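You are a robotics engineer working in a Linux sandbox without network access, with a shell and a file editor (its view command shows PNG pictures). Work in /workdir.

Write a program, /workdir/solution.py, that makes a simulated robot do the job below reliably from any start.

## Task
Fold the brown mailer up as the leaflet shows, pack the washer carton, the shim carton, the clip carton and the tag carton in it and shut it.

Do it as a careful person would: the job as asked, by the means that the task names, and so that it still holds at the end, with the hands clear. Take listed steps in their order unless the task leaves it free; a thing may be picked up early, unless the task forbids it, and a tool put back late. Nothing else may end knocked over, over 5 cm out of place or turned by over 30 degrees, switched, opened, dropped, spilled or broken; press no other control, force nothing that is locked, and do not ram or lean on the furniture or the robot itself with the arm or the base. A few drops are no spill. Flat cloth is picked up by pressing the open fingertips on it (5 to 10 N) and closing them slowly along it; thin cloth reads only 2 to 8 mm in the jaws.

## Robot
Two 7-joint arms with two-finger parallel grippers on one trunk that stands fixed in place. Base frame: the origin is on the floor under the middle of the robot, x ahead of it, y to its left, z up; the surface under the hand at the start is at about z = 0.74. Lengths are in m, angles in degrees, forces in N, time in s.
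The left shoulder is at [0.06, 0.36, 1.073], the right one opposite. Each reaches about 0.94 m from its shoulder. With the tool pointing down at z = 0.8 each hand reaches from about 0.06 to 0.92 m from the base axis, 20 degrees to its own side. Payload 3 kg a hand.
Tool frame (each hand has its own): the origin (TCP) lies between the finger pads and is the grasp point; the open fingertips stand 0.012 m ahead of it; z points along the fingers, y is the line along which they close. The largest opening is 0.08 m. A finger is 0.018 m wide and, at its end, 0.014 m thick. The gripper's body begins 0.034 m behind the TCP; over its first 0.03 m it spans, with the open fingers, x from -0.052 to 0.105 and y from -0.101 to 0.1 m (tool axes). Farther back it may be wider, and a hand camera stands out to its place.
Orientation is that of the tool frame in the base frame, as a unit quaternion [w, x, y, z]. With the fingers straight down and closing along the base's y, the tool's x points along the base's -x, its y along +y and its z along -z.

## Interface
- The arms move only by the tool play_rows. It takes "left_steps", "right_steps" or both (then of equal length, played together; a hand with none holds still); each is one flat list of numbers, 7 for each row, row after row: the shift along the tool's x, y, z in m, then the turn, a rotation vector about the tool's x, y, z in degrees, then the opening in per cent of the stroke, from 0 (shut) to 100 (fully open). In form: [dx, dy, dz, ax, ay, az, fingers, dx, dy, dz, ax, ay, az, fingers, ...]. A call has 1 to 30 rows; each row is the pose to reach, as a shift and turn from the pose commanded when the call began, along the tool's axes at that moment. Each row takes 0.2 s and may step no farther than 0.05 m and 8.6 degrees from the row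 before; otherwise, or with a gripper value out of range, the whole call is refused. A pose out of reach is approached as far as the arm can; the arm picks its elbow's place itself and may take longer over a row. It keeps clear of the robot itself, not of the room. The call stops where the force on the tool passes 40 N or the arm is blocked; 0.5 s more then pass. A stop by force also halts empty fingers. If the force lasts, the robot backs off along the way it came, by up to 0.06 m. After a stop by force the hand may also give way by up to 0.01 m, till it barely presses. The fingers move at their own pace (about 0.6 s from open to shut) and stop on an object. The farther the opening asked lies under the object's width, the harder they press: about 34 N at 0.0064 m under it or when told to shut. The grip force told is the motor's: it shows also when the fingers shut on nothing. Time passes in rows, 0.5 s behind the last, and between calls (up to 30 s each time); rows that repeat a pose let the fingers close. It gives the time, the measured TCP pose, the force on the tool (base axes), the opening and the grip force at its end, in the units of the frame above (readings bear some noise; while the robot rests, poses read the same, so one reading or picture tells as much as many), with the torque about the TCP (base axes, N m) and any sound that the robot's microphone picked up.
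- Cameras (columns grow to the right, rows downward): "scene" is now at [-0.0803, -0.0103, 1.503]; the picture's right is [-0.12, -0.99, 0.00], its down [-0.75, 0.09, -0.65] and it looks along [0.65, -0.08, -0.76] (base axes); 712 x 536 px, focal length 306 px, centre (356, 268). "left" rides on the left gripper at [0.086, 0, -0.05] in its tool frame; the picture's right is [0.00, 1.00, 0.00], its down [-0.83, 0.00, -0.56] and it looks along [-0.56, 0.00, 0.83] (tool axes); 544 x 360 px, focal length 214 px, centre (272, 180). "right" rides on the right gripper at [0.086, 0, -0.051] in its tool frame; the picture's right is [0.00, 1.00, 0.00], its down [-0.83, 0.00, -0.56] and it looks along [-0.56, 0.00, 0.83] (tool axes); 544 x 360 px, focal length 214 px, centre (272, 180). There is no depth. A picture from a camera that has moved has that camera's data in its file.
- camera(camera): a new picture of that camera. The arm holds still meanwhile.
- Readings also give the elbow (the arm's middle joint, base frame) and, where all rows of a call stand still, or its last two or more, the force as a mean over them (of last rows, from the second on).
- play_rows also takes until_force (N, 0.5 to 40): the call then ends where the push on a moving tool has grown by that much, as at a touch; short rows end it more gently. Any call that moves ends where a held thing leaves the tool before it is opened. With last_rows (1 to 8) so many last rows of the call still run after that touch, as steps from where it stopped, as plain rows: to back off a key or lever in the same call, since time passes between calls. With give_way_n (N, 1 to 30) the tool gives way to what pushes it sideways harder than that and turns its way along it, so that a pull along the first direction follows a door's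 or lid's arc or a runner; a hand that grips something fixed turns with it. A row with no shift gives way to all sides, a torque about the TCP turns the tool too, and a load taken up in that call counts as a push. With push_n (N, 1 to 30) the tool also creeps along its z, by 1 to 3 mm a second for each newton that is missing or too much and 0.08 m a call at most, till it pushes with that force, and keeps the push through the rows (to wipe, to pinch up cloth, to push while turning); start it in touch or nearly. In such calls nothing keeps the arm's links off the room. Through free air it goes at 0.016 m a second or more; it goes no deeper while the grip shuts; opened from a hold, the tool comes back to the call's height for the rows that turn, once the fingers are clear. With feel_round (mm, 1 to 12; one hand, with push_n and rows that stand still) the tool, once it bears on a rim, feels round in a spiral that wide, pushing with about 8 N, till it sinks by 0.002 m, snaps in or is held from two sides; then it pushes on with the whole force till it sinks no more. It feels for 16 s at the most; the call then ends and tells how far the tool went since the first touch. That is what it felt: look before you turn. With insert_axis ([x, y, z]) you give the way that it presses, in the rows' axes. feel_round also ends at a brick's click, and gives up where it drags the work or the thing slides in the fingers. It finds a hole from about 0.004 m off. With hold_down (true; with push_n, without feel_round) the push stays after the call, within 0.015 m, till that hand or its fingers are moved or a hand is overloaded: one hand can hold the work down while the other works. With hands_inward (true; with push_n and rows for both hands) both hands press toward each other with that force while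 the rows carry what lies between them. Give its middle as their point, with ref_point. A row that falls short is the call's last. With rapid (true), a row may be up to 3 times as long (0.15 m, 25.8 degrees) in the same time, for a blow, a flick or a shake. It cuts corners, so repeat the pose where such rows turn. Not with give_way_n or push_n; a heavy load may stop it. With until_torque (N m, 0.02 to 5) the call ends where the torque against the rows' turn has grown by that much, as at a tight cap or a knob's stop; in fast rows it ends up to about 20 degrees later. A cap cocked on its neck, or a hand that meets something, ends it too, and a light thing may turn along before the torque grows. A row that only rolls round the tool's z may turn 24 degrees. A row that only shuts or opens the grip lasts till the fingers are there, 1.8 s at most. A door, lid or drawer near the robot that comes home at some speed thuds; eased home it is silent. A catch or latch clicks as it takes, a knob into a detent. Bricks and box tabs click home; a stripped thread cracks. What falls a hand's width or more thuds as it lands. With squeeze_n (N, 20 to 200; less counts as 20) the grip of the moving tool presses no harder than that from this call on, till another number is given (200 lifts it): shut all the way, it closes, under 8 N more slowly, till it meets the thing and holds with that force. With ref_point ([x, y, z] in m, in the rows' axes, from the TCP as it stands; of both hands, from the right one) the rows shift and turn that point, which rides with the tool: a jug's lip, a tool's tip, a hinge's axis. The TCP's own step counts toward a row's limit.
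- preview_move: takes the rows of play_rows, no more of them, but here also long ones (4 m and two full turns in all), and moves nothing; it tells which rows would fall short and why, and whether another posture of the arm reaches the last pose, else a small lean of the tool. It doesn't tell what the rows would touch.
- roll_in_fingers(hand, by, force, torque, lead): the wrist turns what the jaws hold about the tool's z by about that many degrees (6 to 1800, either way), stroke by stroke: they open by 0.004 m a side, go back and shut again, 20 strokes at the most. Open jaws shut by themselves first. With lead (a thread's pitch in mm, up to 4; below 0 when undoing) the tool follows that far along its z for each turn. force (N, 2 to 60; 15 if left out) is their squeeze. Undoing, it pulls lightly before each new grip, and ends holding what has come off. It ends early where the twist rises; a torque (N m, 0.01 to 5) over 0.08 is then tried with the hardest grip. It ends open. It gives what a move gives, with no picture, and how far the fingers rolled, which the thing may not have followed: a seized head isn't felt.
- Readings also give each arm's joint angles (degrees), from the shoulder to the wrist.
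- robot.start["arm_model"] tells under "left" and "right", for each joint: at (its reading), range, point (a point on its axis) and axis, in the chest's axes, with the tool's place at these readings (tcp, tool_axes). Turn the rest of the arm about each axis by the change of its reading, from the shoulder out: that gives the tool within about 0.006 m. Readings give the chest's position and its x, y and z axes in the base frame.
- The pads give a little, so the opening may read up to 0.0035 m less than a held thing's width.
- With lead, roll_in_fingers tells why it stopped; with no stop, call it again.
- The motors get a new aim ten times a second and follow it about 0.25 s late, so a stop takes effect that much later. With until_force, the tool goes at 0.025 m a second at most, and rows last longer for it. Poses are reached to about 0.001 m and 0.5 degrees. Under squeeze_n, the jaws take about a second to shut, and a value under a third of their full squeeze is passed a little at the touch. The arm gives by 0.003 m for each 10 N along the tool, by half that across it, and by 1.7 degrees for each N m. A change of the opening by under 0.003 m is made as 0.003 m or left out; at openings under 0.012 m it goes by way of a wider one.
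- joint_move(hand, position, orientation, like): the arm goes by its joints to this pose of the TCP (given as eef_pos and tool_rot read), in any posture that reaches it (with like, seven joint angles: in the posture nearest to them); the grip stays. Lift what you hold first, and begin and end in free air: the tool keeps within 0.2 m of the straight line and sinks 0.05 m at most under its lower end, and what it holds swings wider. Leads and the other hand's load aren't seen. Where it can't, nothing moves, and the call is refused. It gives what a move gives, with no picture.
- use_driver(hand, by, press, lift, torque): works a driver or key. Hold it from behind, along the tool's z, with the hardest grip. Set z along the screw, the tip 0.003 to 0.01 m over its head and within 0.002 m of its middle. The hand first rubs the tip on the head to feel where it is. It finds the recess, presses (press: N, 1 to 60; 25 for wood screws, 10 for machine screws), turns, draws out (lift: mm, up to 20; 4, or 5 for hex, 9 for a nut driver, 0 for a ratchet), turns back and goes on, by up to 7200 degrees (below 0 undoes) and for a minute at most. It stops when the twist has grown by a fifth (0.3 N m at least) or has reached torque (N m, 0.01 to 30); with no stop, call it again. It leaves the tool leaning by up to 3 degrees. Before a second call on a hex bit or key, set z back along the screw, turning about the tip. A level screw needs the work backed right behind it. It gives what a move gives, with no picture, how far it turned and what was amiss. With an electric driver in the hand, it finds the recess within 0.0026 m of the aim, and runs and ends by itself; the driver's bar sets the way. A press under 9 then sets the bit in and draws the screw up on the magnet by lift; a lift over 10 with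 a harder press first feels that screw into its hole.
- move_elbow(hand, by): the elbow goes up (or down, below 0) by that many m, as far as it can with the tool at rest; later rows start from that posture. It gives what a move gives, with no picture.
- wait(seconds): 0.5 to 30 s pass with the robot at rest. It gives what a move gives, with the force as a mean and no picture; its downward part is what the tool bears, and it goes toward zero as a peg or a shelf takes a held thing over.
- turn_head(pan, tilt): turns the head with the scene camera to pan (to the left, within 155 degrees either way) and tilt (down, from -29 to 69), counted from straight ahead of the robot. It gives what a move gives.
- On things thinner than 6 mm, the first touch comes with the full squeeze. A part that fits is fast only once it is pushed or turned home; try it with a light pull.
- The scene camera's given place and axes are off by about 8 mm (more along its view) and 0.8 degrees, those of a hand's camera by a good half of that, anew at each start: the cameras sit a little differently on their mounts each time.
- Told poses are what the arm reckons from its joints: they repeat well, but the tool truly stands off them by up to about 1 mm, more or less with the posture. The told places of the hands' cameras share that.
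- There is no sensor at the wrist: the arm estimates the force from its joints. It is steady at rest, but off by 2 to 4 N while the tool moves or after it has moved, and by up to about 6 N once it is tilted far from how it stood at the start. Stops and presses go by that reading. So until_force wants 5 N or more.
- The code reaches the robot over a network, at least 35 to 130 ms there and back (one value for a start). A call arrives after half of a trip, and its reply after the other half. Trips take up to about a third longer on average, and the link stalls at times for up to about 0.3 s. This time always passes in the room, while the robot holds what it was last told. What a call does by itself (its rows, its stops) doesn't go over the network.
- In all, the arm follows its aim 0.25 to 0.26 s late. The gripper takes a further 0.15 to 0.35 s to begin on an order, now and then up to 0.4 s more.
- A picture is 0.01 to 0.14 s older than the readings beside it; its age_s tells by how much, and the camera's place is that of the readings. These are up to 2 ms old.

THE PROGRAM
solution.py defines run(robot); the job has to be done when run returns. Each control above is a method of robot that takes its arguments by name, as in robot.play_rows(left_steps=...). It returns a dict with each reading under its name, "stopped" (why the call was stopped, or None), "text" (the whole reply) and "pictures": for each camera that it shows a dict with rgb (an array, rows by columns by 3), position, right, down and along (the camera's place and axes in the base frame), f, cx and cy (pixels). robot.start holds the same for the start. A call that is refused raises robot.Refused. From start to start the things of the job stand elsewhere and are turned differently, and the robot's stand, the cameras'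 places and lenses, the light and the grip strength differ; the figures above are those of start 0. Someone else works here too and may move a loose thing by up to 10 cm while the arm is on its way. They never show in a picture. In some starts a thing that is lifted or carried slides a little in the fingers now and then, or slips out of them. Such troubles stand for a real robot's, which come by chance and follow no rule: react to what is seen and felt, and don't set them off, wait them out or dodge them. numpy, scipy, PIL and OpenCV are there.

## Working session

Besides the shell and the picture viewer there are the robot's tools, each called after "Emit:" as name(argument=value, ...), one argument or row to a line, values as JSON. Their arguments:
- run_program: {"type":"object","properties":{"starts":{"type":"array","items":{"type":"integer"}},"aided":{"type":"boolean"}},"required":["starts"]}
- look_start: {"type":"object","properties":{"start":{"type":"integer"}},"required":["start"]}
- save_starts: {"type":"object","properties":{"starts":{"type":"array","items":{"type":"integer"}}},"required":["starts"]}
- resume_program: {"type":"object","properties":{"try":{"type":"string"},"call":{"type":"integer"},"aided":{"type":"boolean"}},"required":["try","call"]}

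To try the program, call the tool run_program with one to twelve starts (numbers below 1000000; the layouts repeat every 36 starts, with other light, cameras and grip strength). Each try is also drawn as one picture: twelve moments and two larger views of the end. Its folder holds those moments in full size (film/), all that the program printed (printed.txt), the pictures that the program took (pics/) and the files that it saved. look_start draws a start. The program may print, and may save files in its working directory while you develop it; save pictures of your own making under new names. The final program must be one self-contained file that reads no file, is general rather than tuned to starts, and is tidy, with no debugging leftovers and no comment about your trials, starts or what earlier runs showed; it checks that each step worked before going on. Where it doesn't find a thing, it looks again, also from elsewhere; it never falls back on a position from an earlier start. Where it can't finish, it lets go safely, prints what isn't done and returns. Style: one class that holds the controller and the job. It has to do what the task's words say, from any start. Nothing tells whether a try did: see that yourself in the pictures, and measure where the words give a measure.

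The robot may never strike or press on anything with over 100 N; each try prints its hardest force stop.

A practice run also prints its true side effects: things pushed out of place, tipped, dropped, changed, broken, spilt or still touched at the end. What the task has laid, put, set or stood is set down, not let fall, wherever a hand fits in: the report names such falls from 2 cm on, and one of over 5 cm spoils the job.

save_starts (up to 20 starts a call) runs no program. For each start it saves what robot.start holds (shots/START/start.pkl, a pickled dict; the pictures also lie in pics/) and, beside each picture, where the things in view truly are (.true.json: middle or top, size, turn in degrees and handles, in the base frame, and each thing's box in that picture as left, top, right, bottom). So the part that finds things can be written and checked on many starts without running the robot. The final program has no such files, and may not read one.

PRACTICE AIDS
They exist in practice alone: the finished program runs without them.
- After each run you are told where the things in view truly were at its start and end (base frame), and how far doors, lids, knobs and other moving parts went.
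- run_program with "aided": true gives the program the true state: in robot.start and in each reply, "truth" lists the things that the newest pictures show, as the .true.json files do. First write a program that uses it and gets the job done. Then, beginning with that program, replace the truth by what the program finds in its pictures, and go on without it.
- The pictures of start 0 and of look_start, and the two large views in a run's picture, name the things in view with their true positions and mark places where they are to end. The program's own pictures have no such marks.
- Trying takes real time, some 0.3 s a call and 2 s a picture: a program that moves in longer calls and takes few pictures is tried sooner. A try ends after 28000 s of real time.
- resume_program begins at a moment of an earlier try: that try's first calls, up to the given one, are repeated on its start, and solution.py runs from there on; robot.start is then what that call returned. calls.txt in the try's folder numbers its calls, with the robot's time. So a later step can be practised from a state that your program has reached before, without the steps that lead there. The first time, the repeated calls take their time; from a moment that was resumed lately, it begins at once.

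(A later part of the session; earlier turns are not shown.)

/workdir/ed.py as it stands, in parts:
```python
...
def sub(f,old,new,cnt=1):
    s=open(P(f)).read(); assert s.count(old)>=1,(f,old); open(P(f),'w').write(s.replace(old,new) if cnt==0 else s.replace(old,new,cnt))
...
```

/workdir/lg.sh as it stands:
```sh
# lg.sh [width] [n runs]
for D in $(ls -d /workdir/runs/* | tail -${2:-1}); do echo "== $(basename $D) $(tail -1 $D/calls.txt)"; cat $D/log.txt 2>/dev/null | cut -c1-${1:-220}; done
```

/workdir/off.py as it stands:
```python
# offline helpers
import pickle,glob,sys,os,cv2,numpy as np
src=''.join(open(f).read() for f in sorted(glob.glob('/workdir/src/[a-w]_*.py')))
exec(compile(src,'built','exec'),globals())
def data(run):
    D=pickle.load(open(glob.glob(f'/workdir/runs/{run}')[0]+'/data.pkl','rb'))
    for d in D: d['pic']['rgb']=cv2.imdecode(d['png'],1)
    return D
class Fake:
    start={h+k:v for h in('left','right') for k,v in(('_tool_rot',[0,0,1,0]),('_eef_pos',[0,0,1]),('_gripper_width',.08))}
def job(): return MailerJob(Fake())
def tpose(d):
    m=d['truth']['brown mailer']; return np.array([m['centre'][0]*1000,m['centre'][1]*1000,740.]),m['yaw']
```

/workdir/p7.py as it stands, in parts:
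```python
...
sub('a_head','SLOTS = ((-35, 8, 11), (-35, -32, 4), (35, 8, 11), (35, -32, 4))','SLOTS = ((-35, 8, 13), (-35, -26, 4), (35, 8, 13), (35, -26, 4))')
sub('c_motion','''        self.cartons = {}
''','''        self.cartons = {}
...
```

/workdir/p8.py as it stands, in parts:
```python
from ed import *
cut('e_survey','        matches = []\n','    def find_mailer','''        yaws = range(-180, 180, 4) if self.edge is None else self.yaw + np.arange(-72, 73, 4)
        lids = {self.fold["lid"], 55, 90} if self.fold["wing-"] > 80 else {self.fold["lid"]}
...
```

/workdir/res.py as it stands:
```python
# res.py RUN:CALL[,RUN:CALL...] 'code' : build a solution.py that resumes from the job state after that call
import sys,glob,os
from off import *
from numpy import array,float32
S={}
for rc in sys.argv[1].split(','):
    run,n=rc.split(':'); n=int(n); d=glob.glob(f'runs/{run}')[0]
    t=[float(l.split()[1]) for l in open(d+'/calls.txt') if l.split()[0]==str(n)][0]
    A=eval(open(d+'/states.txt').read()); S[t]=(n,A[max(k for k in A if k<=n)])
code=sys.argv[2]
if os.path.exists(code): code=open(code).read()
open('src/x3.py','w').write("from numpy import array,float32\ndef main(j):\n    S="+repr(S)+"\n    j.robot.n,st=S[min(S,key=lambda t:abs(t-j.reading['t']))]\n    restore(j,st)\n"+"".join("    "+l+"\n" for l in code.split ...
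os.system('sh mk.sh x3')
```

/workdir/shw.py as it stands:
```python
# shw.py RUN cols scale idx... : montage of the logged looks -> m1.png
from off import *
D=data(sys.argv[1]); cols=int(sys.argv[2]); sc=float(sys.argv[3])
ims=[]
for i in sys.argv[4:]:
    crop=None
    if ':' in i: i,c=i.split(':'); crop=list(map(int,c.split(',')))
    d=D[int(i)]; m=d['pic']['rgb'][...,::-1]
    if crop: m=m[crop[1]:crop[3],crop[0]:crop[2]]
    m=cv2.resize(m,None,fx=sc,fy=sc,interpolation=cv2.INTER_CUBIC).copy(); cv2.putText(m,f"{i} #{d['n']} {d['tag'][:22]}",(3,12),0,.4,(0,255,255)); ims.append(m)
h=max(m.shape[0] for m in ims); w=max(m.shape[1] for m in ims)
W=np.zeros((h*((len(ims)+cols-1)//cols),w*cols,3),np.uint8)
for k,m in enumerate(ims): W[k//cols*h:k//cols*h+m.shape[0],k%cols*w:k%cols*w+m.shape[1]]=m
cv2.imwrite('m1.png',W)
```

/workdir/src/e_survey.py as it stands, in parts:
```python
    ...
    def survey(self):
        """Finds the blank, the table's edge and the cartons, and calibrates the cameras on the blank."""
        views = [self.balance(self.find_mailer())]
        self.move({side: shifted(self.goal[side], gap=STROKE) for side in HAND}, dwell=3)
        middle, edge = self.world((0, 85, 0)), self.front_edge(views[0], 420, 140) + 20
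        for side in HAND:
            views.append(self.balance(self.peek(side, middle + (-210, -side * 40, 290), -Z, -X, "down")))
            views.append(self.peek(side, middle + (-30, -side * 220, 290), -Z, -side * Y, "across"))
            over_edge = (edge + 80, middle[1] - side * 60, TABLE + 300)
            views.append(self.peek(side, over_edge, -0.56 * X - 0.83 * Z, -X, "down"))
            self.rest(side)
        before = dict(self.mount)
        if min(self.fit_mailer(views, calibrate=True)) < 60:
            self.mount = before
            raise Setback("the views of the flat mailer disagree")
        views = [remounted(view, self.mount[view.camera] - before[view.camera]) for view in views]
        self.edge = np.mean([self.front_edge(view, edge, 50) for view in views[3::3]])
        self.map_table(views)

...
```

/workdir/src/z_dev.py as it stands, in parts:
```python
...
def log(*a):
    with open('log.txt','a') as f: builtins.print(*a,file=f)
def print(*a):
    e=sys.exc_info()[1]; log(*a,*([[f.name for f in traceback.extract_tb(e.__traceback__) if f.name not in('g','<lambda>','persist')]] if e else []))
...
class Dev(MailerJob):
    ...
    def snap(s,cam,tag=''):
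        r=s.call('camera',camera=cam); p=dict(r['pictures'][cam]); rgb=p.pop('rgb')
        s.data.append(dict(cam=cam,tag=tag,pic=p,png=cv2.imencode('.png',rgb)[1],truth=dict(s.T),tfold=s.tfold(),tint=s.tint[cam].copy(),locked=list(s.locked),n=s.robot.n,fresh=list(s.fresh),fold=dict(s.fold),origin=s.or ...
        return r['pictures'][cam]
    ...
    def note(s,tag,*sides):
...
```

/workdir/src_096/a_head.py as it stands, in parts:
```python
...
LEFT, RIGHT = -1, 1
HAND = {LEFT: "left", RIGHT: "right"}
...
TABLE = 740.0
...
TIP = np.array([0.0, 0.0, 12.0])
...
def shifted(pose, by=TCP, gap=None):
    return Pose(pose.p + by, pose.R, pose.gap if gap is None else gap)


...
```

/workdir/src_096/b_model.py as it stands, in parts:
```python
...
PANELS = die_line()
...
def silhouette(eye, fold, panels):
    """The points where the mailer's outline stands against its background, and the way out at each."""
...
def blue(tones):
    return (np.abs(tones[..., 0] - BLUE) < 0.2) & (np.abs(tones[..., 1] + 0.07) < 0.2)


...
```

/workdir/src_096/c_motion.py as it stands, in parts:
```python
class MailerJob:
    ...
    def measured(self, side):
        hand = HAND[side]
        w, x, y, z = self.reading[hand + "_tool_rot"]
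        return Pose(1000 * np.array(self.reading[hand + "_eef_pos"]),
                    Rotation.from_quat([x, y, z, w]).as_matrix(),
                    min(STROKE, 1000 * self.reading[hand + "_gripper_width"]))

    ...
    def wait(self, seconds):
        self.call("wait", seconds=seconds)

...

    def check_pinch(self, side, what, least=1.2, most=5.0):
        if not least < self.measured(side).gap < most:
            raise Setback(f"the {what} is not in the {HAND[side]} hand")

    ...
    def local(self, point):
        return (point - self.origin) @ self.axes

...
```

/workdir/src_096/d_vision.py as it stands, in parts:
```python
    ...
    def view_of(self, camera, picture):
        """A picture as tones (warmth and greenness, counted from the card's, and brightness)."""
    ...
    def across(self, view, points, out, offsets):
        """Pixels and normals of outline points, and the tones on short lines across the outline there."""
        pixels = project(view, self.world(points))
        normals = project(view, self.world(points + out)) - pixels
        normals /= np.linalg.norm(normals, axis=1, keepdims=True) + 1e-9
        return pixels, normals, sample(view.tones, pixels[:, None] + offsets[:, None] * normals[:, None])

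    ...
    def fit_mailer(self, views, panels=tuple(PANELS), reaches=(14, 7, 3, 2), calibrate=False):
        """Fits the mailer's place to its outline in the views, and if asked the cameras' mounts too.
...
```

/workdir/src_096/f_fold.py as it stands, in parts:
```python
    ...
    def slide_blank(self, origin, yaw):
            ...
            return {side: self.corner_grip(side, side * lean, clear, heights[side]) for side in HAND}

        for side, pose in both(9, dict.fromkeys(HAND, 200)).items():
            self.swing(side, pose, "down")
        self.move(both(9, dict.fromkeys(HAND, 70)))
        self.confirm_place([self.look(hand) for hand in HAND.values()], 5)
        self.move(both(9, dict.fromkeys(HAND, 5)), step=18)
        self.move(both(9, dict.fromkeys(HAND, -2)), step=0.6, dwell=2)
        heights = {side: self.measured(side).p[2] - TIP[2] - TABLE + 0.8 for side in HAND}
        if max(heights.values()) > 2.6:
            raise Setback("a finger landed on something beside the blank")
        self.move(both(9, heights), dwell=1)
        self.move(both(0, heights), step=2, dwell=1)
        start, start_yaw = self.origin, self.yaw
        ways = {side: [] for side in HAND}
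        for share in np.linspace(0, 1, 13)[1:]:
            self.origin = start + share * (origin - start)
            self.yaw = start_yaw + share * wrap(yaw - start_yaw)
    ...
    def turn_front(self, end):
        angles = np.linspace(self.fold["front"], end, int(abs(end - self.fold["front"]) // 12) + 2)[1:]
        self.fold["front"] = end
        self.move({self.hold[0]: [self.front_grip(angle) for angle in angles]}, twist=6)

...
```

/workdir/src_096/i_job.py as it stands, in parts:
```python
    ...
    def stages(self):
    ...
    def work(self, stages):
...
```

Emit:
resume_program(
  try="103_start186",
  call=87,
  aided=true,
)

```text
start 186: the program ran to its end; ended at 141 s after 15 calls; force stops 0; side effects: mailer front is still touched; picture: runs/104_start186/film.png
truly, at the start (base frame, m): brown mailer middle [0.538, 0.082, 0.741], turned -94.0 degrees; washer carton middle [0.575, 0.417, 0.749], turned 176.0 degrees; brown mailer inside top [0.542, 0.082, 0.743], turned -94.0 degrees; shim carton middle [0.66, 0.395, 0.749], turned 130.0 degrees; clip carton middle [0.629, -0.251, 0.749], turned 120.0 degrees; tag carton middle [0.704, -0.129, 0.749], turned -16.0 degrees; brown mailer left inner wall middle [0.55, 0.281, 0.741], turned to 0.0 degrees (shut 90.0, open 0.0); brown mailer left wall top middle [0.548, 0.247, 0.741], turned to 0.0 degrees (shut 90.0, open 0.0); brown mailer left outer wall middle [0.546, 0.212, 0.741], turned to -0.0 degrees (shut 90.0, open 0.0); brown mailer right inner wall middle [0.525, -0.116, 0.741], turned to 0.0 degrees (shut 90.0, open 0.0); brown mailer left front ear middle [0.456, 0.209, 0.741], turned to -0.0 degrees (shut 90.0, open 0.0); brown mailer right wall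 top middle [0.528, -0.082, 0.741], turned to 0.0 degrees (shut 90.0, open 0.0); brown mailer left back ear middle [0.634, 0.198, 0.741], turned to 0.0 degrees (shut 90.0, open 0.0); knurled nut middle [0.538, -0.315, 0.749], turned -90.0 degrees; brown mailer right outer wall middle [0.53, -0.047, 0.741], turned to -0.0 degrees (shut 90.0, open 0.0); brown mailer right front ear middle [0.441, -0.033, 0.741], turned to -0.0 degrees (shut 90.0, open 0.0)
truly, at the end (base frame, m): brown mailer middle [0.499, 0.085, 0.745], turned -91.0 degrees; washer carton middle [0.575, 0.417, 0.749], turned 176.0 degrees; brown mailer inside top [0.503, 0.085, 0.746], turned -91.0 degrees; shim carton middle [0.67, 0.416, 0.749], turned -180.0 degrees; clip carton middle [0.629, -0.247, 0.749], turned 180.0 degrees; tag carton middle [0.706, -0.137, 0.749], turned -8.0 degrees; brown mailer front wall middle [0.41, 0.087, 0.756], turned to 11.4 degrees (shut 90.0, open 0.0); brown mailer left front ear middle [0.413, 0.208, 0.756], turned to 0.2 degrees (shut 90.0, open 0.0); brown mailer left outer wall middle [0.502, 0.215, 0.745], turned to 0.3 degrees (shut 90.0, open 0.0); brown mailer left wall top middle [0.502, 0.25, 0.745], turned to -0.0 degrees (shut 90.0, open 0.0); brown mailer right inner wall middle [0.496, -0.114, 0.745], turned to 0.0 degrees (shut 90.0, open 0.0); brown mailer left inner wall middle [0.503, 0.284, 0.745], turned to -0.0 degrees (shut 90.0, open 0.0); brown mailer right front ear middle [0.409, -0.034, 0.756], turned to 0.0 degrees (shut 90.0, open 0.0); brown mailer right wall top middle [0.496, -0.08, 0.745], turned to 0.0 degrees (shut 90.0, open 0.0); brown mailer right outer wall middle [0.497, -0.045, 0.745], turned to -0.0 degrees (shut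 90.0, open 0.0); brown mailer left back ear middle [0.591, 0.205, 0.742], turned to 0.0 degrees (shut 90.0, open 0.0)
truly, parts that move: brown mailer left inner wall turns from 90 (shut) to 0 (open) degrees: 0 at the start, 0 to 0 on the way, -0 at the end; brown mailer left wall top turns from 90 (shut) to 0 (open) degrees: 0 at the start, 0 to 0 on the way, -0 at the end; brown mailer left outer wall turns from 90 (shut) to 0 (open) degrees: -0 at the start, -0 to 0.3 on the way, 0.3 at the end; brown mailer right inner wall turns from 90 (shut) to 0 (open) degrees: 0 at the start, 0 to 0 on the way, 0 at the end; brown mailer left front ear turns from 90 (shut) to 0 (open) degrees: -0 at the start, -0 to 0.2 on the way, 0.2 at the end; brown mailer right wall top turns from 90 (shut) to 0 (open) degrees: 0 at the start, 0 to 0 on the way, 0 at the end; brown mailer left back ear turns from 90 (shut) to 0 (open) degrees: 0 at the start, 0 to 0 on the way, 0 at the end; brown mailer right outer wall turns from 90 (shut) to 0 (open) degrees: -0 at the start, -0 to -0 on the way, -0 at the end
```

```bash
cd /workdir; sh lg.sh; python3 shw.py 104_start186 3 1.0 0 1 2 3 4 5 6 7 2>&1 | tail -3
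```

```text
== 104_start186 102 140.9 s camera
origin [494.17412306  85.1246615  740.        ] -90.83507357156566 399.46957671957676 85
132 ready l:[-60.7, -115.5, 48.2] g54.4 F[0, 1, 0] | m[0, 0, 2] -0 t0 
[494.  85. 740.] -91.0
133 in l:[-60.1, -114.7, 17.3] g54.4 F[-1, 2, 0] | m[0, 0, 2] 0 t0 
    j left [26, 18, 13, 155, -135, 39, 79]
134 in l:[-60.7, -103.9, 5.0] g54.4 F[0, 1, -2] | m[0, 0, 2] 0 t0 
    j left [25, 22, 12, 153, -136, 40, 79]
135 in l:[-60.7, -92.8, -3.4] g54.4 F[0, 0, -1] | m[0, 0, 2] 0 t0 
    j left [25, 24, 11, 150, -138, 40, 79]
137 a l:[-60.3, -92.5, 12.6] g50.4 F[1, 1, -2] | m[0, 0, 2] 0 t0 
    j left [33, 29, 14, 156, -135, 74, 89]
138 b l:[-60.2, -96.3, 7.7] g20.6 F[1, 2, -1] | m[0, 1, 4] 0 t1 
139 c l:[-60.3, -94.2, 12.4] g9.5 F[0, 0, -2] | m[0, 5, 9] 0 t3 
141 d l:[-60.3, -92.0, 16.3] g5.3 F[0, 2, 0] | m[0, 5, 5] 0 t3 fw=11
```

View /workdir/m1.png

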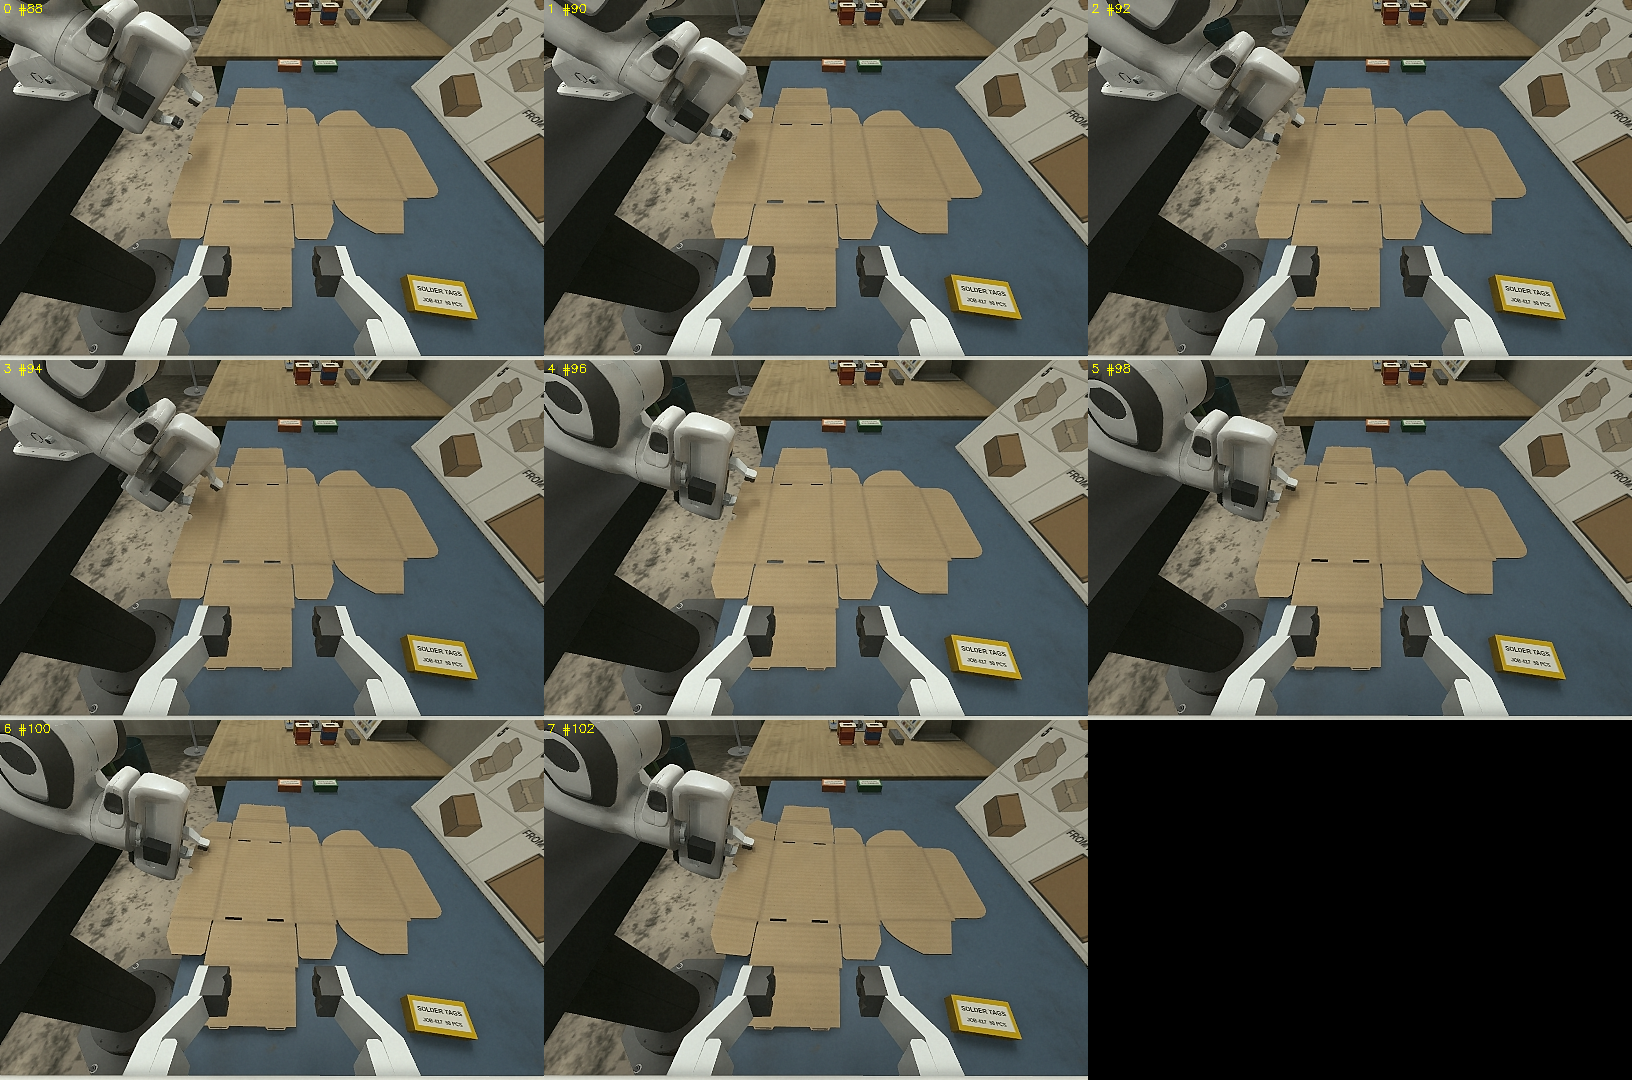

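```bash
cd /workdir; cat > r6.txt <<'EOF'
self=j
self.origin,self.yaw=np.array([494.17412306,85.1246615,740.]),-90.83507357156566
hold = (LEFT, -60.0, 49.0)
self.snap('right'); self.note('d',LEFT); log(self.reading['left_grasp_force'])
self.goal[LEFT]=shifted(self.goal[LEFT],gap=0)
for i in range(3):
    self.wait(0.5); self.snap('right'); self.note('w',LEFT); log(self.reading['left_grasp_force'])
self.hold, self.fold["front"] = hold, 24.0
for a in (36,50,70,90,110,126):
    self.turn_front(a); self.snap('right'); self.note('t%d'%a,LEFT); log(self.reading['left_grasp_force'])
self.wait(8); self.snap('right'); self.note('end',LEFT)
EOF
python3 res.py 103_start186:91 r6.txt; grep -h "fork_front" runs/10[13]_*/log.txt | cut -c1-150
```

```text
151 #92 fork_front[]->None hold[-1.0, -59.9, 53.2] | m[-1, -1, 3] -0 t2 fw=18
146 #92 fork_front[]->None hold[-1.0, -59.0, 55.3] | m[1, -3, 3] 1 t1 fw=19
142 #91 fork_front[]->None hold[-1.0, -60.5, 52.6] | m[0, -2, 3] -0 t2 fw=16
150 #92 fork_front[]->None hold[-1.0, -62.4, 51.1] | m[-1, -1, 3] 0 t1 fw=21
158 #103 fork_front[]->None hold[-1.0, -59.1, 52.2] | m[1, 0, 3] -0 t2 fw=18
144 #91 fork_front[]->None hold[-1.0, -62.1, 50.4] | m[1, 1, 2] 0 t1 fw=21
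124 #78 fork_front[]->None hold[-1.0, -61.1, 50.6] | m[-1, 0, 2] 0 t1 fw=21
119 #78 fork_front[]->None hold[-1.0, -59.9, 53.2] | m[1, -2, 3] -0 t1 fw=19
97 #65 fork_front[]->None hold[-1.0, -62.0, 51.6] | m[0, 0, 3] -0 t2 fw=17
147 #90 fork_front[]->None hold[-1.0, -59.4, 51.9] | m[1, -1, 2] -0 t1 fw=21
144 #91 fork_front[]->None hold[-1.0, -59.3, 53.0] | m[2, -1, 2] -0 t1 fw=21
145 #91 fork_front[]->None hold[-1.0, -60.5, 52.4] | m[0, 0, 2] 0 t0 fw=22
118 #78 fork_front[]->None hold[-1.0, -58.7, 54.7] | m[1, -3, 3] 1 t1 fw=20
102 #65 fork_front[]->None hold[-1.0, -60.8, 51.3] | m[-1, 0, 3] 0 t1 fw=20
140 #91 fork_front[]->None hold[-1.0, -62.8, 53.1] | m[0, -1, 3] 0 t1 fw=21
210 #133 fork_front[]->None hold[-1.0, -60.8, 53.9] | m[-1, -1, 3] 0 t2 fw=17
131 #79 fork_front[]->None hold[-1.0, -60.7, 51.6] | m[-2, -1, 3] -0 t1 fw=20
162 #103 fork_front[]->None hold[-1.0, -59.9, 52.2] | m[0, -1, 3] -0 t1 fw=20
189 #117 fork_front[]->None hold[-1.0, -60.3, 53.2] | m[0, -2, 2] 0 t1 fw=21
Setback: the front wall is not in the left hand ['front_wall', 'fork_front', 'check_pinch']
148 #91 fork_front[]->None hold[-1.0, -60.9, 52.1] | m[-1, -1, 2] -0 t1 fw=22
171 #104 fork_front[]->None hold[-1.0, -59.0, 52.8] | m[0, -2, 2] 0 t1 fw=21
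143 #90 fork_front[]->None hold[-1.0, -61.7, 50.5] | m[-2, -1, 2] 1 t1 fw=21
184 #105 fork_front[]->None hold[-1.0, -60.8, 52.0] | m[-2, -1, 3] 0 t1 fw=21
```

Emit:
resume_program(
  try="103_start186",
  call=91,
  aided=true,
)

```text
start 186: the program ran to its end; ended at 160 s after 21 calls; force stops 0; side effects: mailer front is still touched; picture: runs/105_start186/film.png
truly, at the start (base frame, m): brown mailer middle [0.538, 0.082, 0.741], turned -94.0 degrees; washer carton middle [0.575, 0.417, 0.749], turned 176.0 degrees; brown mailer inside top [0.542, 0.082, 0.743], turned -94.0 degrees; shim carton middle [0.66, 0.395, 0.749], turned 130.0 degrees; clip carton middle [0.629, -0.251, 0.749], turned 120.0 degrees; tag carton middle [0.704, -0.129, 0.749], turned -16.0 degrees; brown mailer left inner wall middle [0.55, 0.281, 0.741], turned to 0.0 degrees (shut 90.0, open 0.0); brown mailer left wall top middle [0.548, 0.247, 0.741], turned to 0.0 degrees (shut 90.0, open 0.0); brown mailer left outer wall middle [0.546, 0.212, 0.741], turned to -0.0 degrees (shut 90.0, open 0.0); brown mailer right inner wall middle [0.525, -0.116, 0.741], turned to 0.0 degrees (shut 90.0, open 0.0); brown mailer left front ear middle [0.456, 0.209, 0.741], turned to -0.0 degrees (shut 90.0, open 0.0); brown mailer right wall top middle [0.528, -0.082, 0.741], turned to 0.0 degrees (shut 90.0, open 0.0); brown mailer left back ear middle [0.634, 0.198, 0.741], turned to 0.0 degrees (shut 90.0, open 0.0); knurled nut middle [0.538, -0.315, 0.749], turned -90.0 degrees; brown mailer right outer wall middle [0.53, -0.047, 0.741], turned to -0.0 degrees (shut 90.0, open 0.0); brown mailer right front ear middle [0.441, -0.033, 0.741], turned to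 -0.0 degrees (shut 90.0, open 0.0)
truly, at the end (base frame, m): brown mailer middle [0.494, 0.084, 0.741], turned -91.0 degrees; washer carton middle [0.575, 0.417, 0.749], turned 176.0 degrees; brown mailer inside top [0.498, 0.084, 0.743], turned -91.0 degrees; shim carton middle [0.67, 0.416, 0.749], turned -180.0 degrees; clip carton middle [0.629, -0.247, 0.749], turned 180.0 degrees; tag carton middle [0.706, -0.137, 0.749], turned -8.0 degrees; brown mailer front wall middle [0.453, 0.084, 0.767], turned to 126.2 degrees (shut 90.0, open 0.0); brown mailer left front ear middle [0.455, 0.206, 0.766], turned to 0.2 degrees (shut 90.0, open 0.0); brown mailer left outer wall middle [0.496, 0.214, 0.742], turned to 0.1 degrees (shut 90.0, open 0.0); brown mailer left wall top middle [0.497, 0.249, 0.742], turned to 0.0 degrees (shut 90.0, open 0.0); brown mailer left back ear middle [0.585, 0.203, 0.742], turned to 0.0 degrees (shut 90.0, open 0.0); brown mailer back wall middle [0.585, 0.082, 0.741], turned to -0.0 degrees (shut 90.0, open 0.0); brown mailer left inner wall middle [0.497, 0.283, 0.742], turned to 0.0 degrees (shut 90.0, open 0.0); brown mailer right inner wall middle [0.491, -0.115, 0.742], turned to -0.0 degrees (shut 90.0, open 0.0); brown mailer right front ear middle [0.451, -0.037, 0.766], turned to 0.0 degrees (shut 90.0, open 0.0); brown mailer right wall top middle [0.491, -0.081, 0.742], turned to 0.0 degrees (shut 90.0, open 0.0)
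truly, parts that move: brown mailer left inner wall turns from 90 (shut) to 0 (open) degrees: 0 at the start, 0 to 0 on the way, 0 at the end; brown mailer left wall top turns from 90 (shut) to 0 (open) degrees: 0 at the start, 0 to 0 on the way, 0 at the end; brown mailer left outer wall turns from 90 (shut) to 0 (open) degrees: -0 at the start, -0 to 0.1 on the way, 0.1 at the end; brown mailer right inner wall turns from 90 (shut) to 0 (open) degrees: 0 at the start, 0 to 0 on the way, -0 at the end; brown mailer left front ear turns from 90 (shut) to 0 (open) degrees: -0 at the start, -0 to 0.2 on the way, 0.2 at the end; brown mailer right wall top turns from 90 (shut) to 0 (open) degrees: 0 at the start, 0 to 0 on the way, 0 at the end; brown mailer left back ear turns from 90 (shut) to 0 (open) degrees: 0 at the start, 0 to 0 on the way, 0 at the end; brown mailer right outer wall turns from 90 (shut) to 0 (open) degrees: -0 at the start, -0 to 0.2 on the way, 0.2 at the end
```

```bash
cd /workdir; sh lg.sh
```

```text
== 105_start186 112 159.9 s camera
139 d l:[-61.2, -92.8, 18.2] g5.3 F[0, 0, 1] | m[0, 5, 6] -0 t4 fw=11
12.7
140 w l:[-61.2, -92.8, 18.1] g5.3 F[0, 0, 1] | m[0, 5, 6] -0 t4 fw=11
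12.6
141 w l:[-61.2, -92.8, 18.1] g5.3 F[0, 0, 1] | m[0, 5, 6] -0 t4 fw=11
13.1
142 w l:[-61.2, -92.8, 18.1] g5.3 F[0, 0, 1] | m[0, 5, 6] -0 t4 fw=11
12.5
143 t36 l:[-60.0, -88.9, 23.2] g6.5 F[1, -1, 1] | m[1, 8, 6] -0 t4 fw=19
15.0
145 t50 l:[-59.7, -82.7, 30.1] g6.5 F[1, 0, 0] | m[1, 10, 5] -0 t3 fw=34
14.7
146 t70 l:[-59.3, -71.3, 36.1] g6.1 F[1, 0, 0] | m[1, 11, 3] -0 t1 fw=55
14.0
148 t90 l:[-59.8, -58.7, 40.0] g6.1 F[2, 1, 3] | m[1, 11, 2] -0 t0 fw=77
14.5
149 t110 l:[-59.8, -43.2, 40.9] g5.6 F[-3, 3, 16] | m[1, 11, 1] -0 t0 fw=99
13.5
151 t126 l:[-58.9, -35.4, 33.9] g2.9 F[0, 3, 8] | m[1, 0, 1] -0 t0 fw=126
21.4
160 end l:[-58.9, -35.5, 33.9] g2.9 F[0, 3, 8] | m[1, 0, 1] -0 t0 fw=126
```

```bash
cd /workdir; cat off.py | head -40; python3 - <<'EOF'
from off import *
D=data('103_start186')
for i,d in enumerate(D):
    if 'slide_blank' in d['tag'] or 'confirm' in d['tag']: print(i,d['n'],d['cam'],d['tag'][:50])
EOF
```

```text
# offline helpers
import pickle,glob,sys,os,cv2,numpy as np
src=''.join(open(f).read() for f in sorted(glob.glob('/workdir/src/[a-w]_*.py')))
exec(compile(src,'built','exec'),globals())
def data(run):
    D=pickle.load(open(glob.glob(f'/workdir/runs/{run}')[0]+'/data.pkl','rb'))
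    for d in D: d['pic']['rgb']=cv2.imdecode(d['png'],1)
    return D
class Fake:
    start={h+k:v for h in('left','right') for k,v in(('_tool_rot',[0,0,1,0]),('_eef_pos',[0,0,1]),('_gripper_width',.08))}
def job(): return MailerJob(Fake())
def tpose(d):
    m=d['truth']['brown mailer']; return np.array([m['centre'][0]*1000,m['centre'][1]*1000,740.]),m['yaw']
7 25 left slide_blank<g<bring_blank<persist
8 26 right slide_blank<g<bring_blank<persist
9 34 left slide_blank<g<bring_blank<persist
10 35 right slide_blank<g<bring_blank<persist
30 134 left slide_blank<g<bring_blank<front_wall
31 135 right slide_blank<g<bring_blank<front_wall
43 182 left slide_blank<g<bring_blank<front_wall
44 183 right slide_blank<g<bring_blank<front_wall
56 230 left slide_blank<g<bring_blank<front_wall
57 231 right slide_blank<g<bring_blank<front_wall
69 273 left slide_blank<g<bring_blank<front_wall
70 274 right slide_blank<g<bring_blank<front_wall
82 316 left slide_blank<g<bring_blank<front_wall
83 317 right slide_blank<g<bring_blank<front_wall
95 364 left slide_blank<g<bring_blank<front_wall
96 365 right slide_blank<g<bring_blank<front_wall
108 407 left slide_blank<g<bring_blank<front_wall
109 408 right slide_blank<g<bring_blank<front_wall
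121 455 left slide_blank<g<bring_blank<front_wall
122 456 right slide_blank<g<bring_blank<front_wall
123 464 left slide_blank<g<bring_blank<front_wall
124 465 right slide_blank<g<bring_blank<front_wall
```

```bash
cd /workdir; cat > t23.py <<'EOF'
from off import *
D=data('103_start186')
ims=[]
for i in (43,44,56,57,69,70):
    d=D[i]; j=job(); j.tint[d['cam']]=d['tint']; j.mount[d['cam']]=d['mount']; j.origin,j.yaw=d['origin'],d['yaw']; j.fold=d['fold']
    pic=dict(d['pic']); v=j.view_of(d['cam'],pic)
    pts,out=silhouette(j.local(v.eye),j.fold,list(PANELS))
    px,n,t=j.across(v,pts,out,np.array([-4.0]))
    b=blue(t[:,0])
    m=cv2.resize(pic['rgb'][...,::-1],None,fx=1.4,fy=1.4).copy()
    for p,bb in zip(px,b):
        if 0<=p[0]<544 and 0<=p[1]<360: cv2.circle(m,tuple(int(x) for x in p*1.4),2,(0,0,255) if bb else (0,255,0),-1)
    cv2.putText(m,f"{i} {b.sum()}",(3,14),0,.5,(0,255,255)); ims.append(m)
cv2.imwrite('m1.png',np.vstack([np.hstack(ims[k:k+2]) for k in (0,2,4)]))
EOF
python3 t23.py
```

```text
(no output)
```

View /workdir/m1.png

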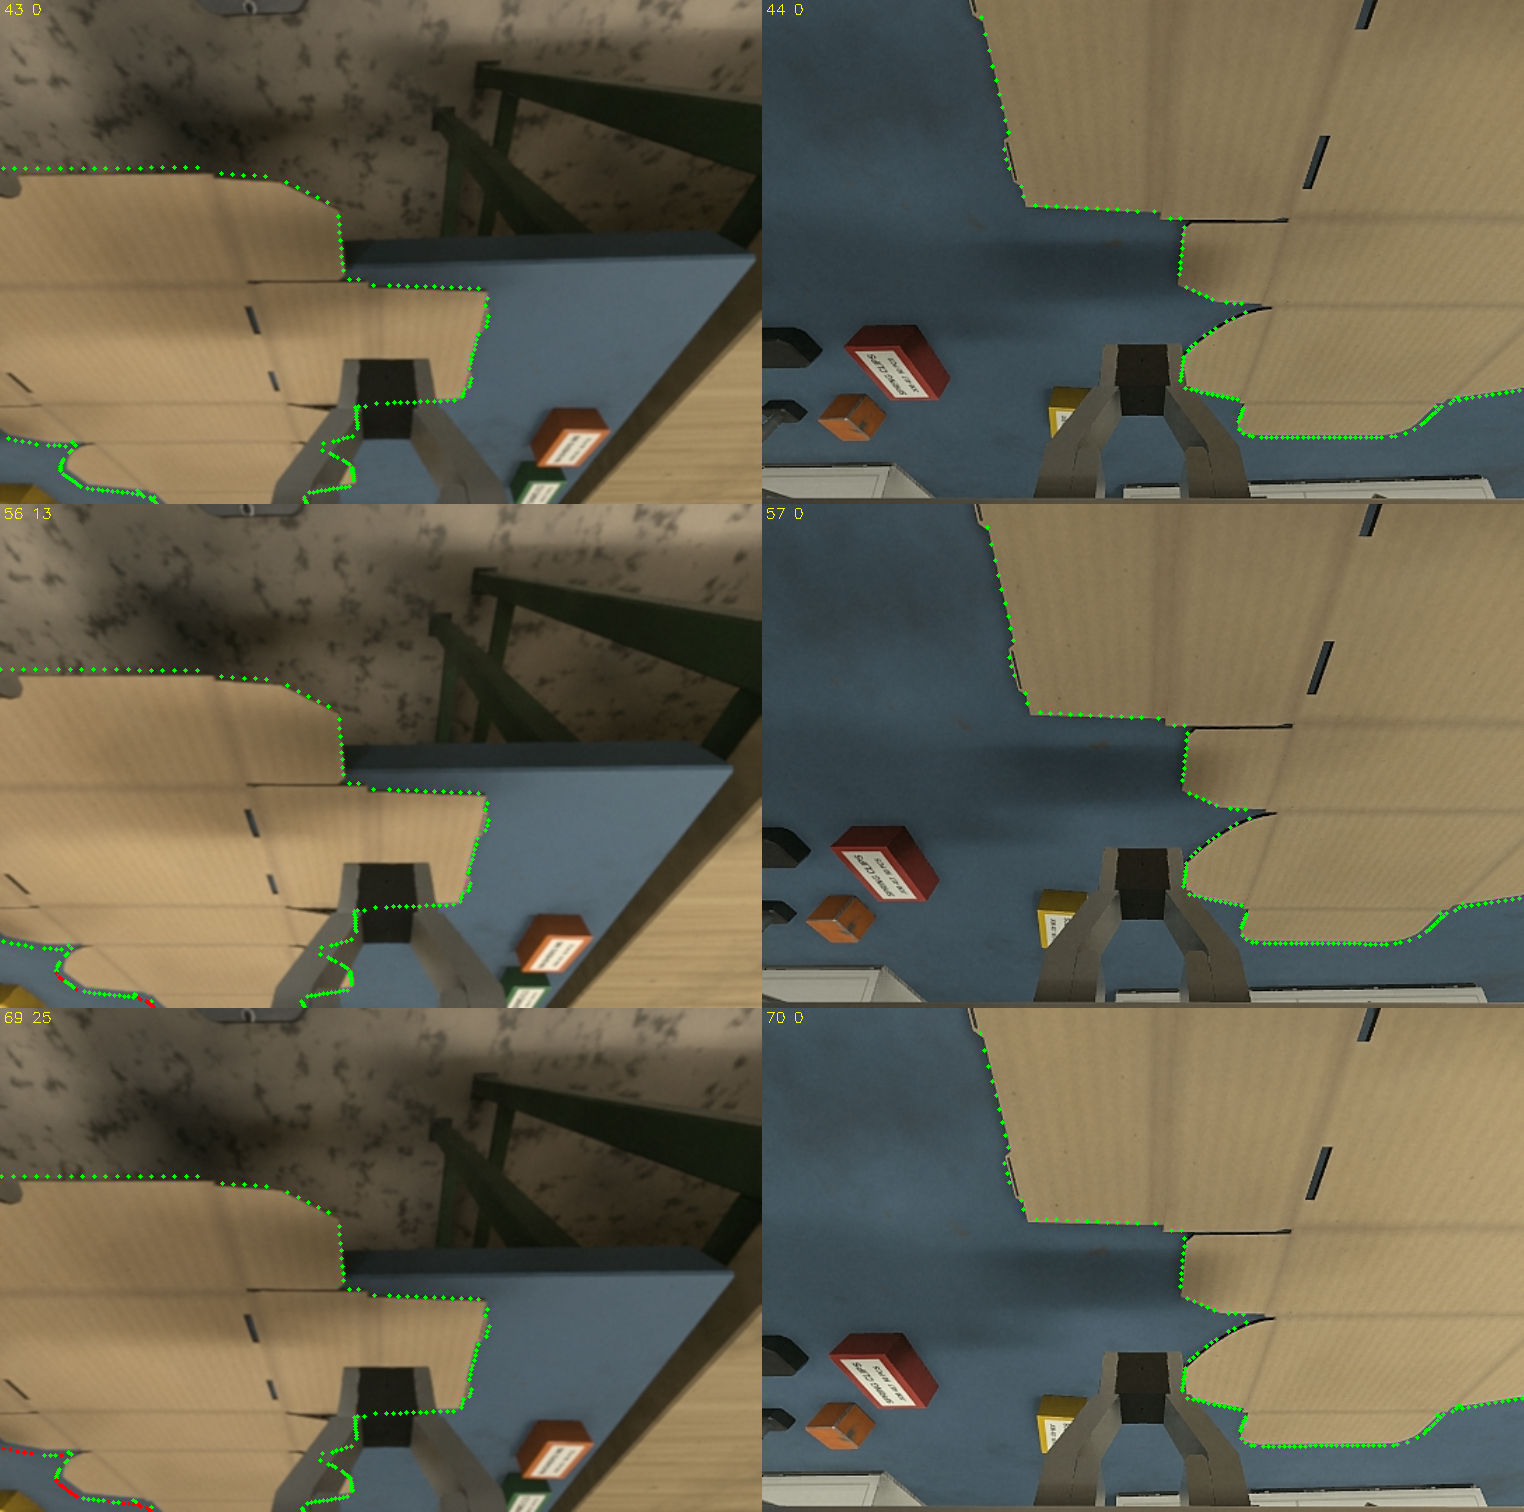

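```bash
cd /workdir; python3 - <<'EOF'
from ed import *
sub('c_motion','def check_pinch(self, side, what, least=1.2, most=5.0):\n','def check_pinch(self, side, what, least=1.2, most=8.0):\n        """Checks that the jaws hold card, which reads thicker while it stands askew in them."""\n')
sub('e_survey','''        """Finds the blank, the table's edge and the cartons, and calibrates the cameras on the blank."""''','''        """Finds the blank, the table's edge and the cartons. The first time, it calibrates the cameras too."""''')
sub('e_survey','self.fit_mailer(views, calibrate=True)','self.fit_mailer(views, calibrate=self.edge is None)')
sub('f_fold','''        heights = {side: self.measured(side).p[2] - TIP[2] - TABLE + 0.8 for side in HAND}
''','''        # Each finger glides just over the level that it has felt, unless it stands beyond the table's edge.
        tips = {side: self.measured(side).p - TIP for side in HAND}
        heights = {side: z - TABLE + 0.8 if x > self.edge else 1.4 for side, (x, _, z) in tips.items()}
''')
EOF
cat ed.py; git diff --no-index --stat src_096 src; cat > r6.txt <<'EOF'
j.k=1
j.work(j.stages()[1:3])
EOF
python3 res.py 103_start186:102 r6.txt
```

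```text
def P(f): return '/workdir/src/'+f+('' if f.endswith('.py') else '.py')
def sub(f,old,new,cnt=1):
    s=open(P(f)).read(); assert s.count(old)>=1,(f,old); open(P(f),'w').write(s.replace(old,new) if cnt==0 else s.replace(old,new,cnt))
def cut(f,a,b,new):
    s=open(P(f)).read(); i=s.index(a); k=s.index(b,i) if b else len(s); open(P(f),'w').write(s[:i]+new+s[k:])bash: git: command not found
```

Emit:
resume_program(
  try="103_start186",
  call=102,
  aided=true,
)

```text
start 186: the program ran to its end; ended at 327 s after 95 calls; force stops 0; side effects: mailer front is still touched; picture: runs/106_start186/film.png
truly, at the start (base frame, m): brown mailer middle [0.538, 0.082, 0.741], turned -94.0 degrees; washer carton middle [0.575, 0.417, 0.749], turned 176.0 degrees; brown mailer inside top [0.542, 0.082, 0.743], turned -94.0 degrees; shim carton middle [0.66, 0.395, 0.749], turned 130.0 degrees; clip carton middle [0.629, -0.251, 0.749], turned 120.0 degrees; tag carton middle [0.704, -0.129, 0.749], turned -16.0 degrees; brown mailer left inner wall middle [0.55, 0.281, 0.741], turned to 0.0 degrees (shut 90.0, open 0.0); brown mailer left wall top middle [0.548, 0.247, 0.741], turned to 0.0 degrees (shut 90.0, open 0.0); brown mailer left outer wall middle [0.546, 0.212, 0.741], turned to -0.0 degrees (shut 90.0, open 0.0); brown mailer right inner wall middle [0.525, -0.116, 0.741], turned to 0.0 degrees (shut 90.0, open 0.0); brown mailer left front ear middle [0.456, 0.209, 0.741], turned to -0.0 degrees (shut 90.0, open 0.0); brown mailer right wall top middle [0.528, -0.082, 0.741], turned to 0.0 degrees (shut 90.0, open 0.0); brown mailer left back ear middle [0.634, 0.198, 0.741], turned to 0.0 degrees (shut 90.0, open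 0.0); knurled nut middle [0.538, -0.315, 0.749], turned -90.0 degrees; brown mailer right outer wall middle [0.53, -0.047, 0.741], turned to -0.0 degrees (shut 90.0, open 0.0); brown mailer right front ear middle [0.441, -0.033, 0.741], turned to -0.0 degrees (shut 90.0, open 0.0)
truly, at the end (base frame, m): brown mailer middle [0.442, 0.441, 0.956], turned 0.0 degrees; washer carton middle [0.575, 0.417, 0.749], turned 176.0 degrees; shim carton middle [0.67, 0.416, 0.749], turned -180.0 degrees; clip carton middle [0.629, -0.247, 0.749], turned 180.0 degrees; tag carton middle [0.706, -0.137, 0.749], turned -8.0 degrees; brown mailer left front ear middle [0.32, 0.4, 1.028], turned to 0.1 degrees (shut 90.0, open 0.0); brown mailer front wall middle [0.442, 0.4, 1.029], turned to 44.1 degrees (shut 90.0, open 0.0); brown mailer left outer wall middle [0.312, 0.441, 0.956], turned to 0.1 degrees (shut 90.0, open 0.0); brown mailer left wall top middle [0.277, 0.441, 0.956], turned to 0.1 degrees (shut 90.0, open 0.0); brown mailer left inner wall middle [0.243, 0.442, 0.956], turned to 0.1 degrees (shut 90.0, open 0.0); brown mailer back wall middle [0.442, 0.508, 0.93], turned to 78.7 degrees (shut 90.0, open 0.0); brown mailer right front ear middle [0.563, 0.4, 1.028], turned to -0.0 degrees (shut 90.0, open 0.0); brown mailer left back ear middle [0.326, 0.516, 0.916], turned to -38.5 degrees (shut 90.0, open 0.0); brown mailer left lid wing middle [0.332, 0.591, 0.963], turned to 0.5 degrees (shut 90.0, open 0.0); brown mailer right outer wall middle [0.572, 0.441, 0.956], turned to 0.2 degrees (shut 90.0, open 0.0); brown mailer lid middle [0.442, 0.59, 0.963], turned to -16.8 degrees (shut 90.0, open 0.0)
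truly, parts that move: brown mailer left inner wall turns from 90 (shut) to 0 (open) degrees: 0 at the start, 0 to 0.2 on the way, 0.1 at the end; brown mailer left wall top turns from 90 (shut) to 0 (open) degrees: 0 at the start, 0 to 0.2 on the way, 0.1 at the end; brown mailer left outer wall turns from 90 (shut) to 0 (open) degrees: -0 at the start, -0.5 to 0.4 on the way, 0.1 at the end; brown mailer right inner wall turns from 90 (shut) to 0 (open) degrees: 0 at the start, 0 to 0.1 on the way, 0.1 at the end; brown mailer left front ear turns from 90 (shut) to 0 (open) degrees: -0 at the start, -0 to 0.2 on the way, 0.1 at the end; brown mailer right wall top turns from 90 (shut) to 0 (open) degrees: 0 at the start, 0 to 0.1 on the way, 0.1 at the end; brown mailer left back ear turns from 90 (shut) to 0 (open) degrees: 0 at the start, -38.5 to 0.3 on the way, -38.5 at the end; brown mailer right outer wall turns from 90 (shut) to 0 (open) degrees: -0 at the start, -0 to 0.4 on the way, 0.2 at the end
```

```bash
cd /workdir; sh lg.sh
```

```text
== 106_start186 197 327.0 s joint_move
   locate 10.0 bare/agree 0/606 err[0.1, 0.9] -0.2
   match 0.77
199 #130 survey[]->None | m[-1, 0, 2] 0 t0 
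   locate 1.3 bare/agree 2/88 err[-0.0, 0.7] -0.5
   locate 2.0 bare/agree 0/268 err[-0.6, 1.2] 0.1
221 #144 slide_blank[]->None | m[1, -1, 2] -0 t0 
   locate 1.3 bare/agree 0/666 err[0.2, 0.7] 0.3
   locate 0.3 bare/agree 0/224 err[0.3, 0.4] 0.3
   locate 4.9 bare/agree 0/165 err[-0.6, 0.2] 0.1
242 #159 fork_front[]->None hold[-1.0, -60.5, 52.8] | m[1, 0, 4] -0 t2 fw=15
STAGE 1 True #161
   locate 1.5 bare/agree 0/171 err[-0.7, 0.6] -0.0
271 #169 raise_back[]->None hold[-1.0, -60.4, 52.8] | m[0, -4, 2] -1 t0 fw=78 l=-34
307 #188 crease_back[]->None hold[-1.0, -60.4, 52.8] | m[0, -1, 2] 0 t0 bw=93 fw=66 rbe=-38
   locate 2.0 bare/agree 0/62 err[-0.2, 0.4] 0.2
   read back=90/90 lid=-15/-15
STAGE 2 True #193
The mailer is packed and shut.
```

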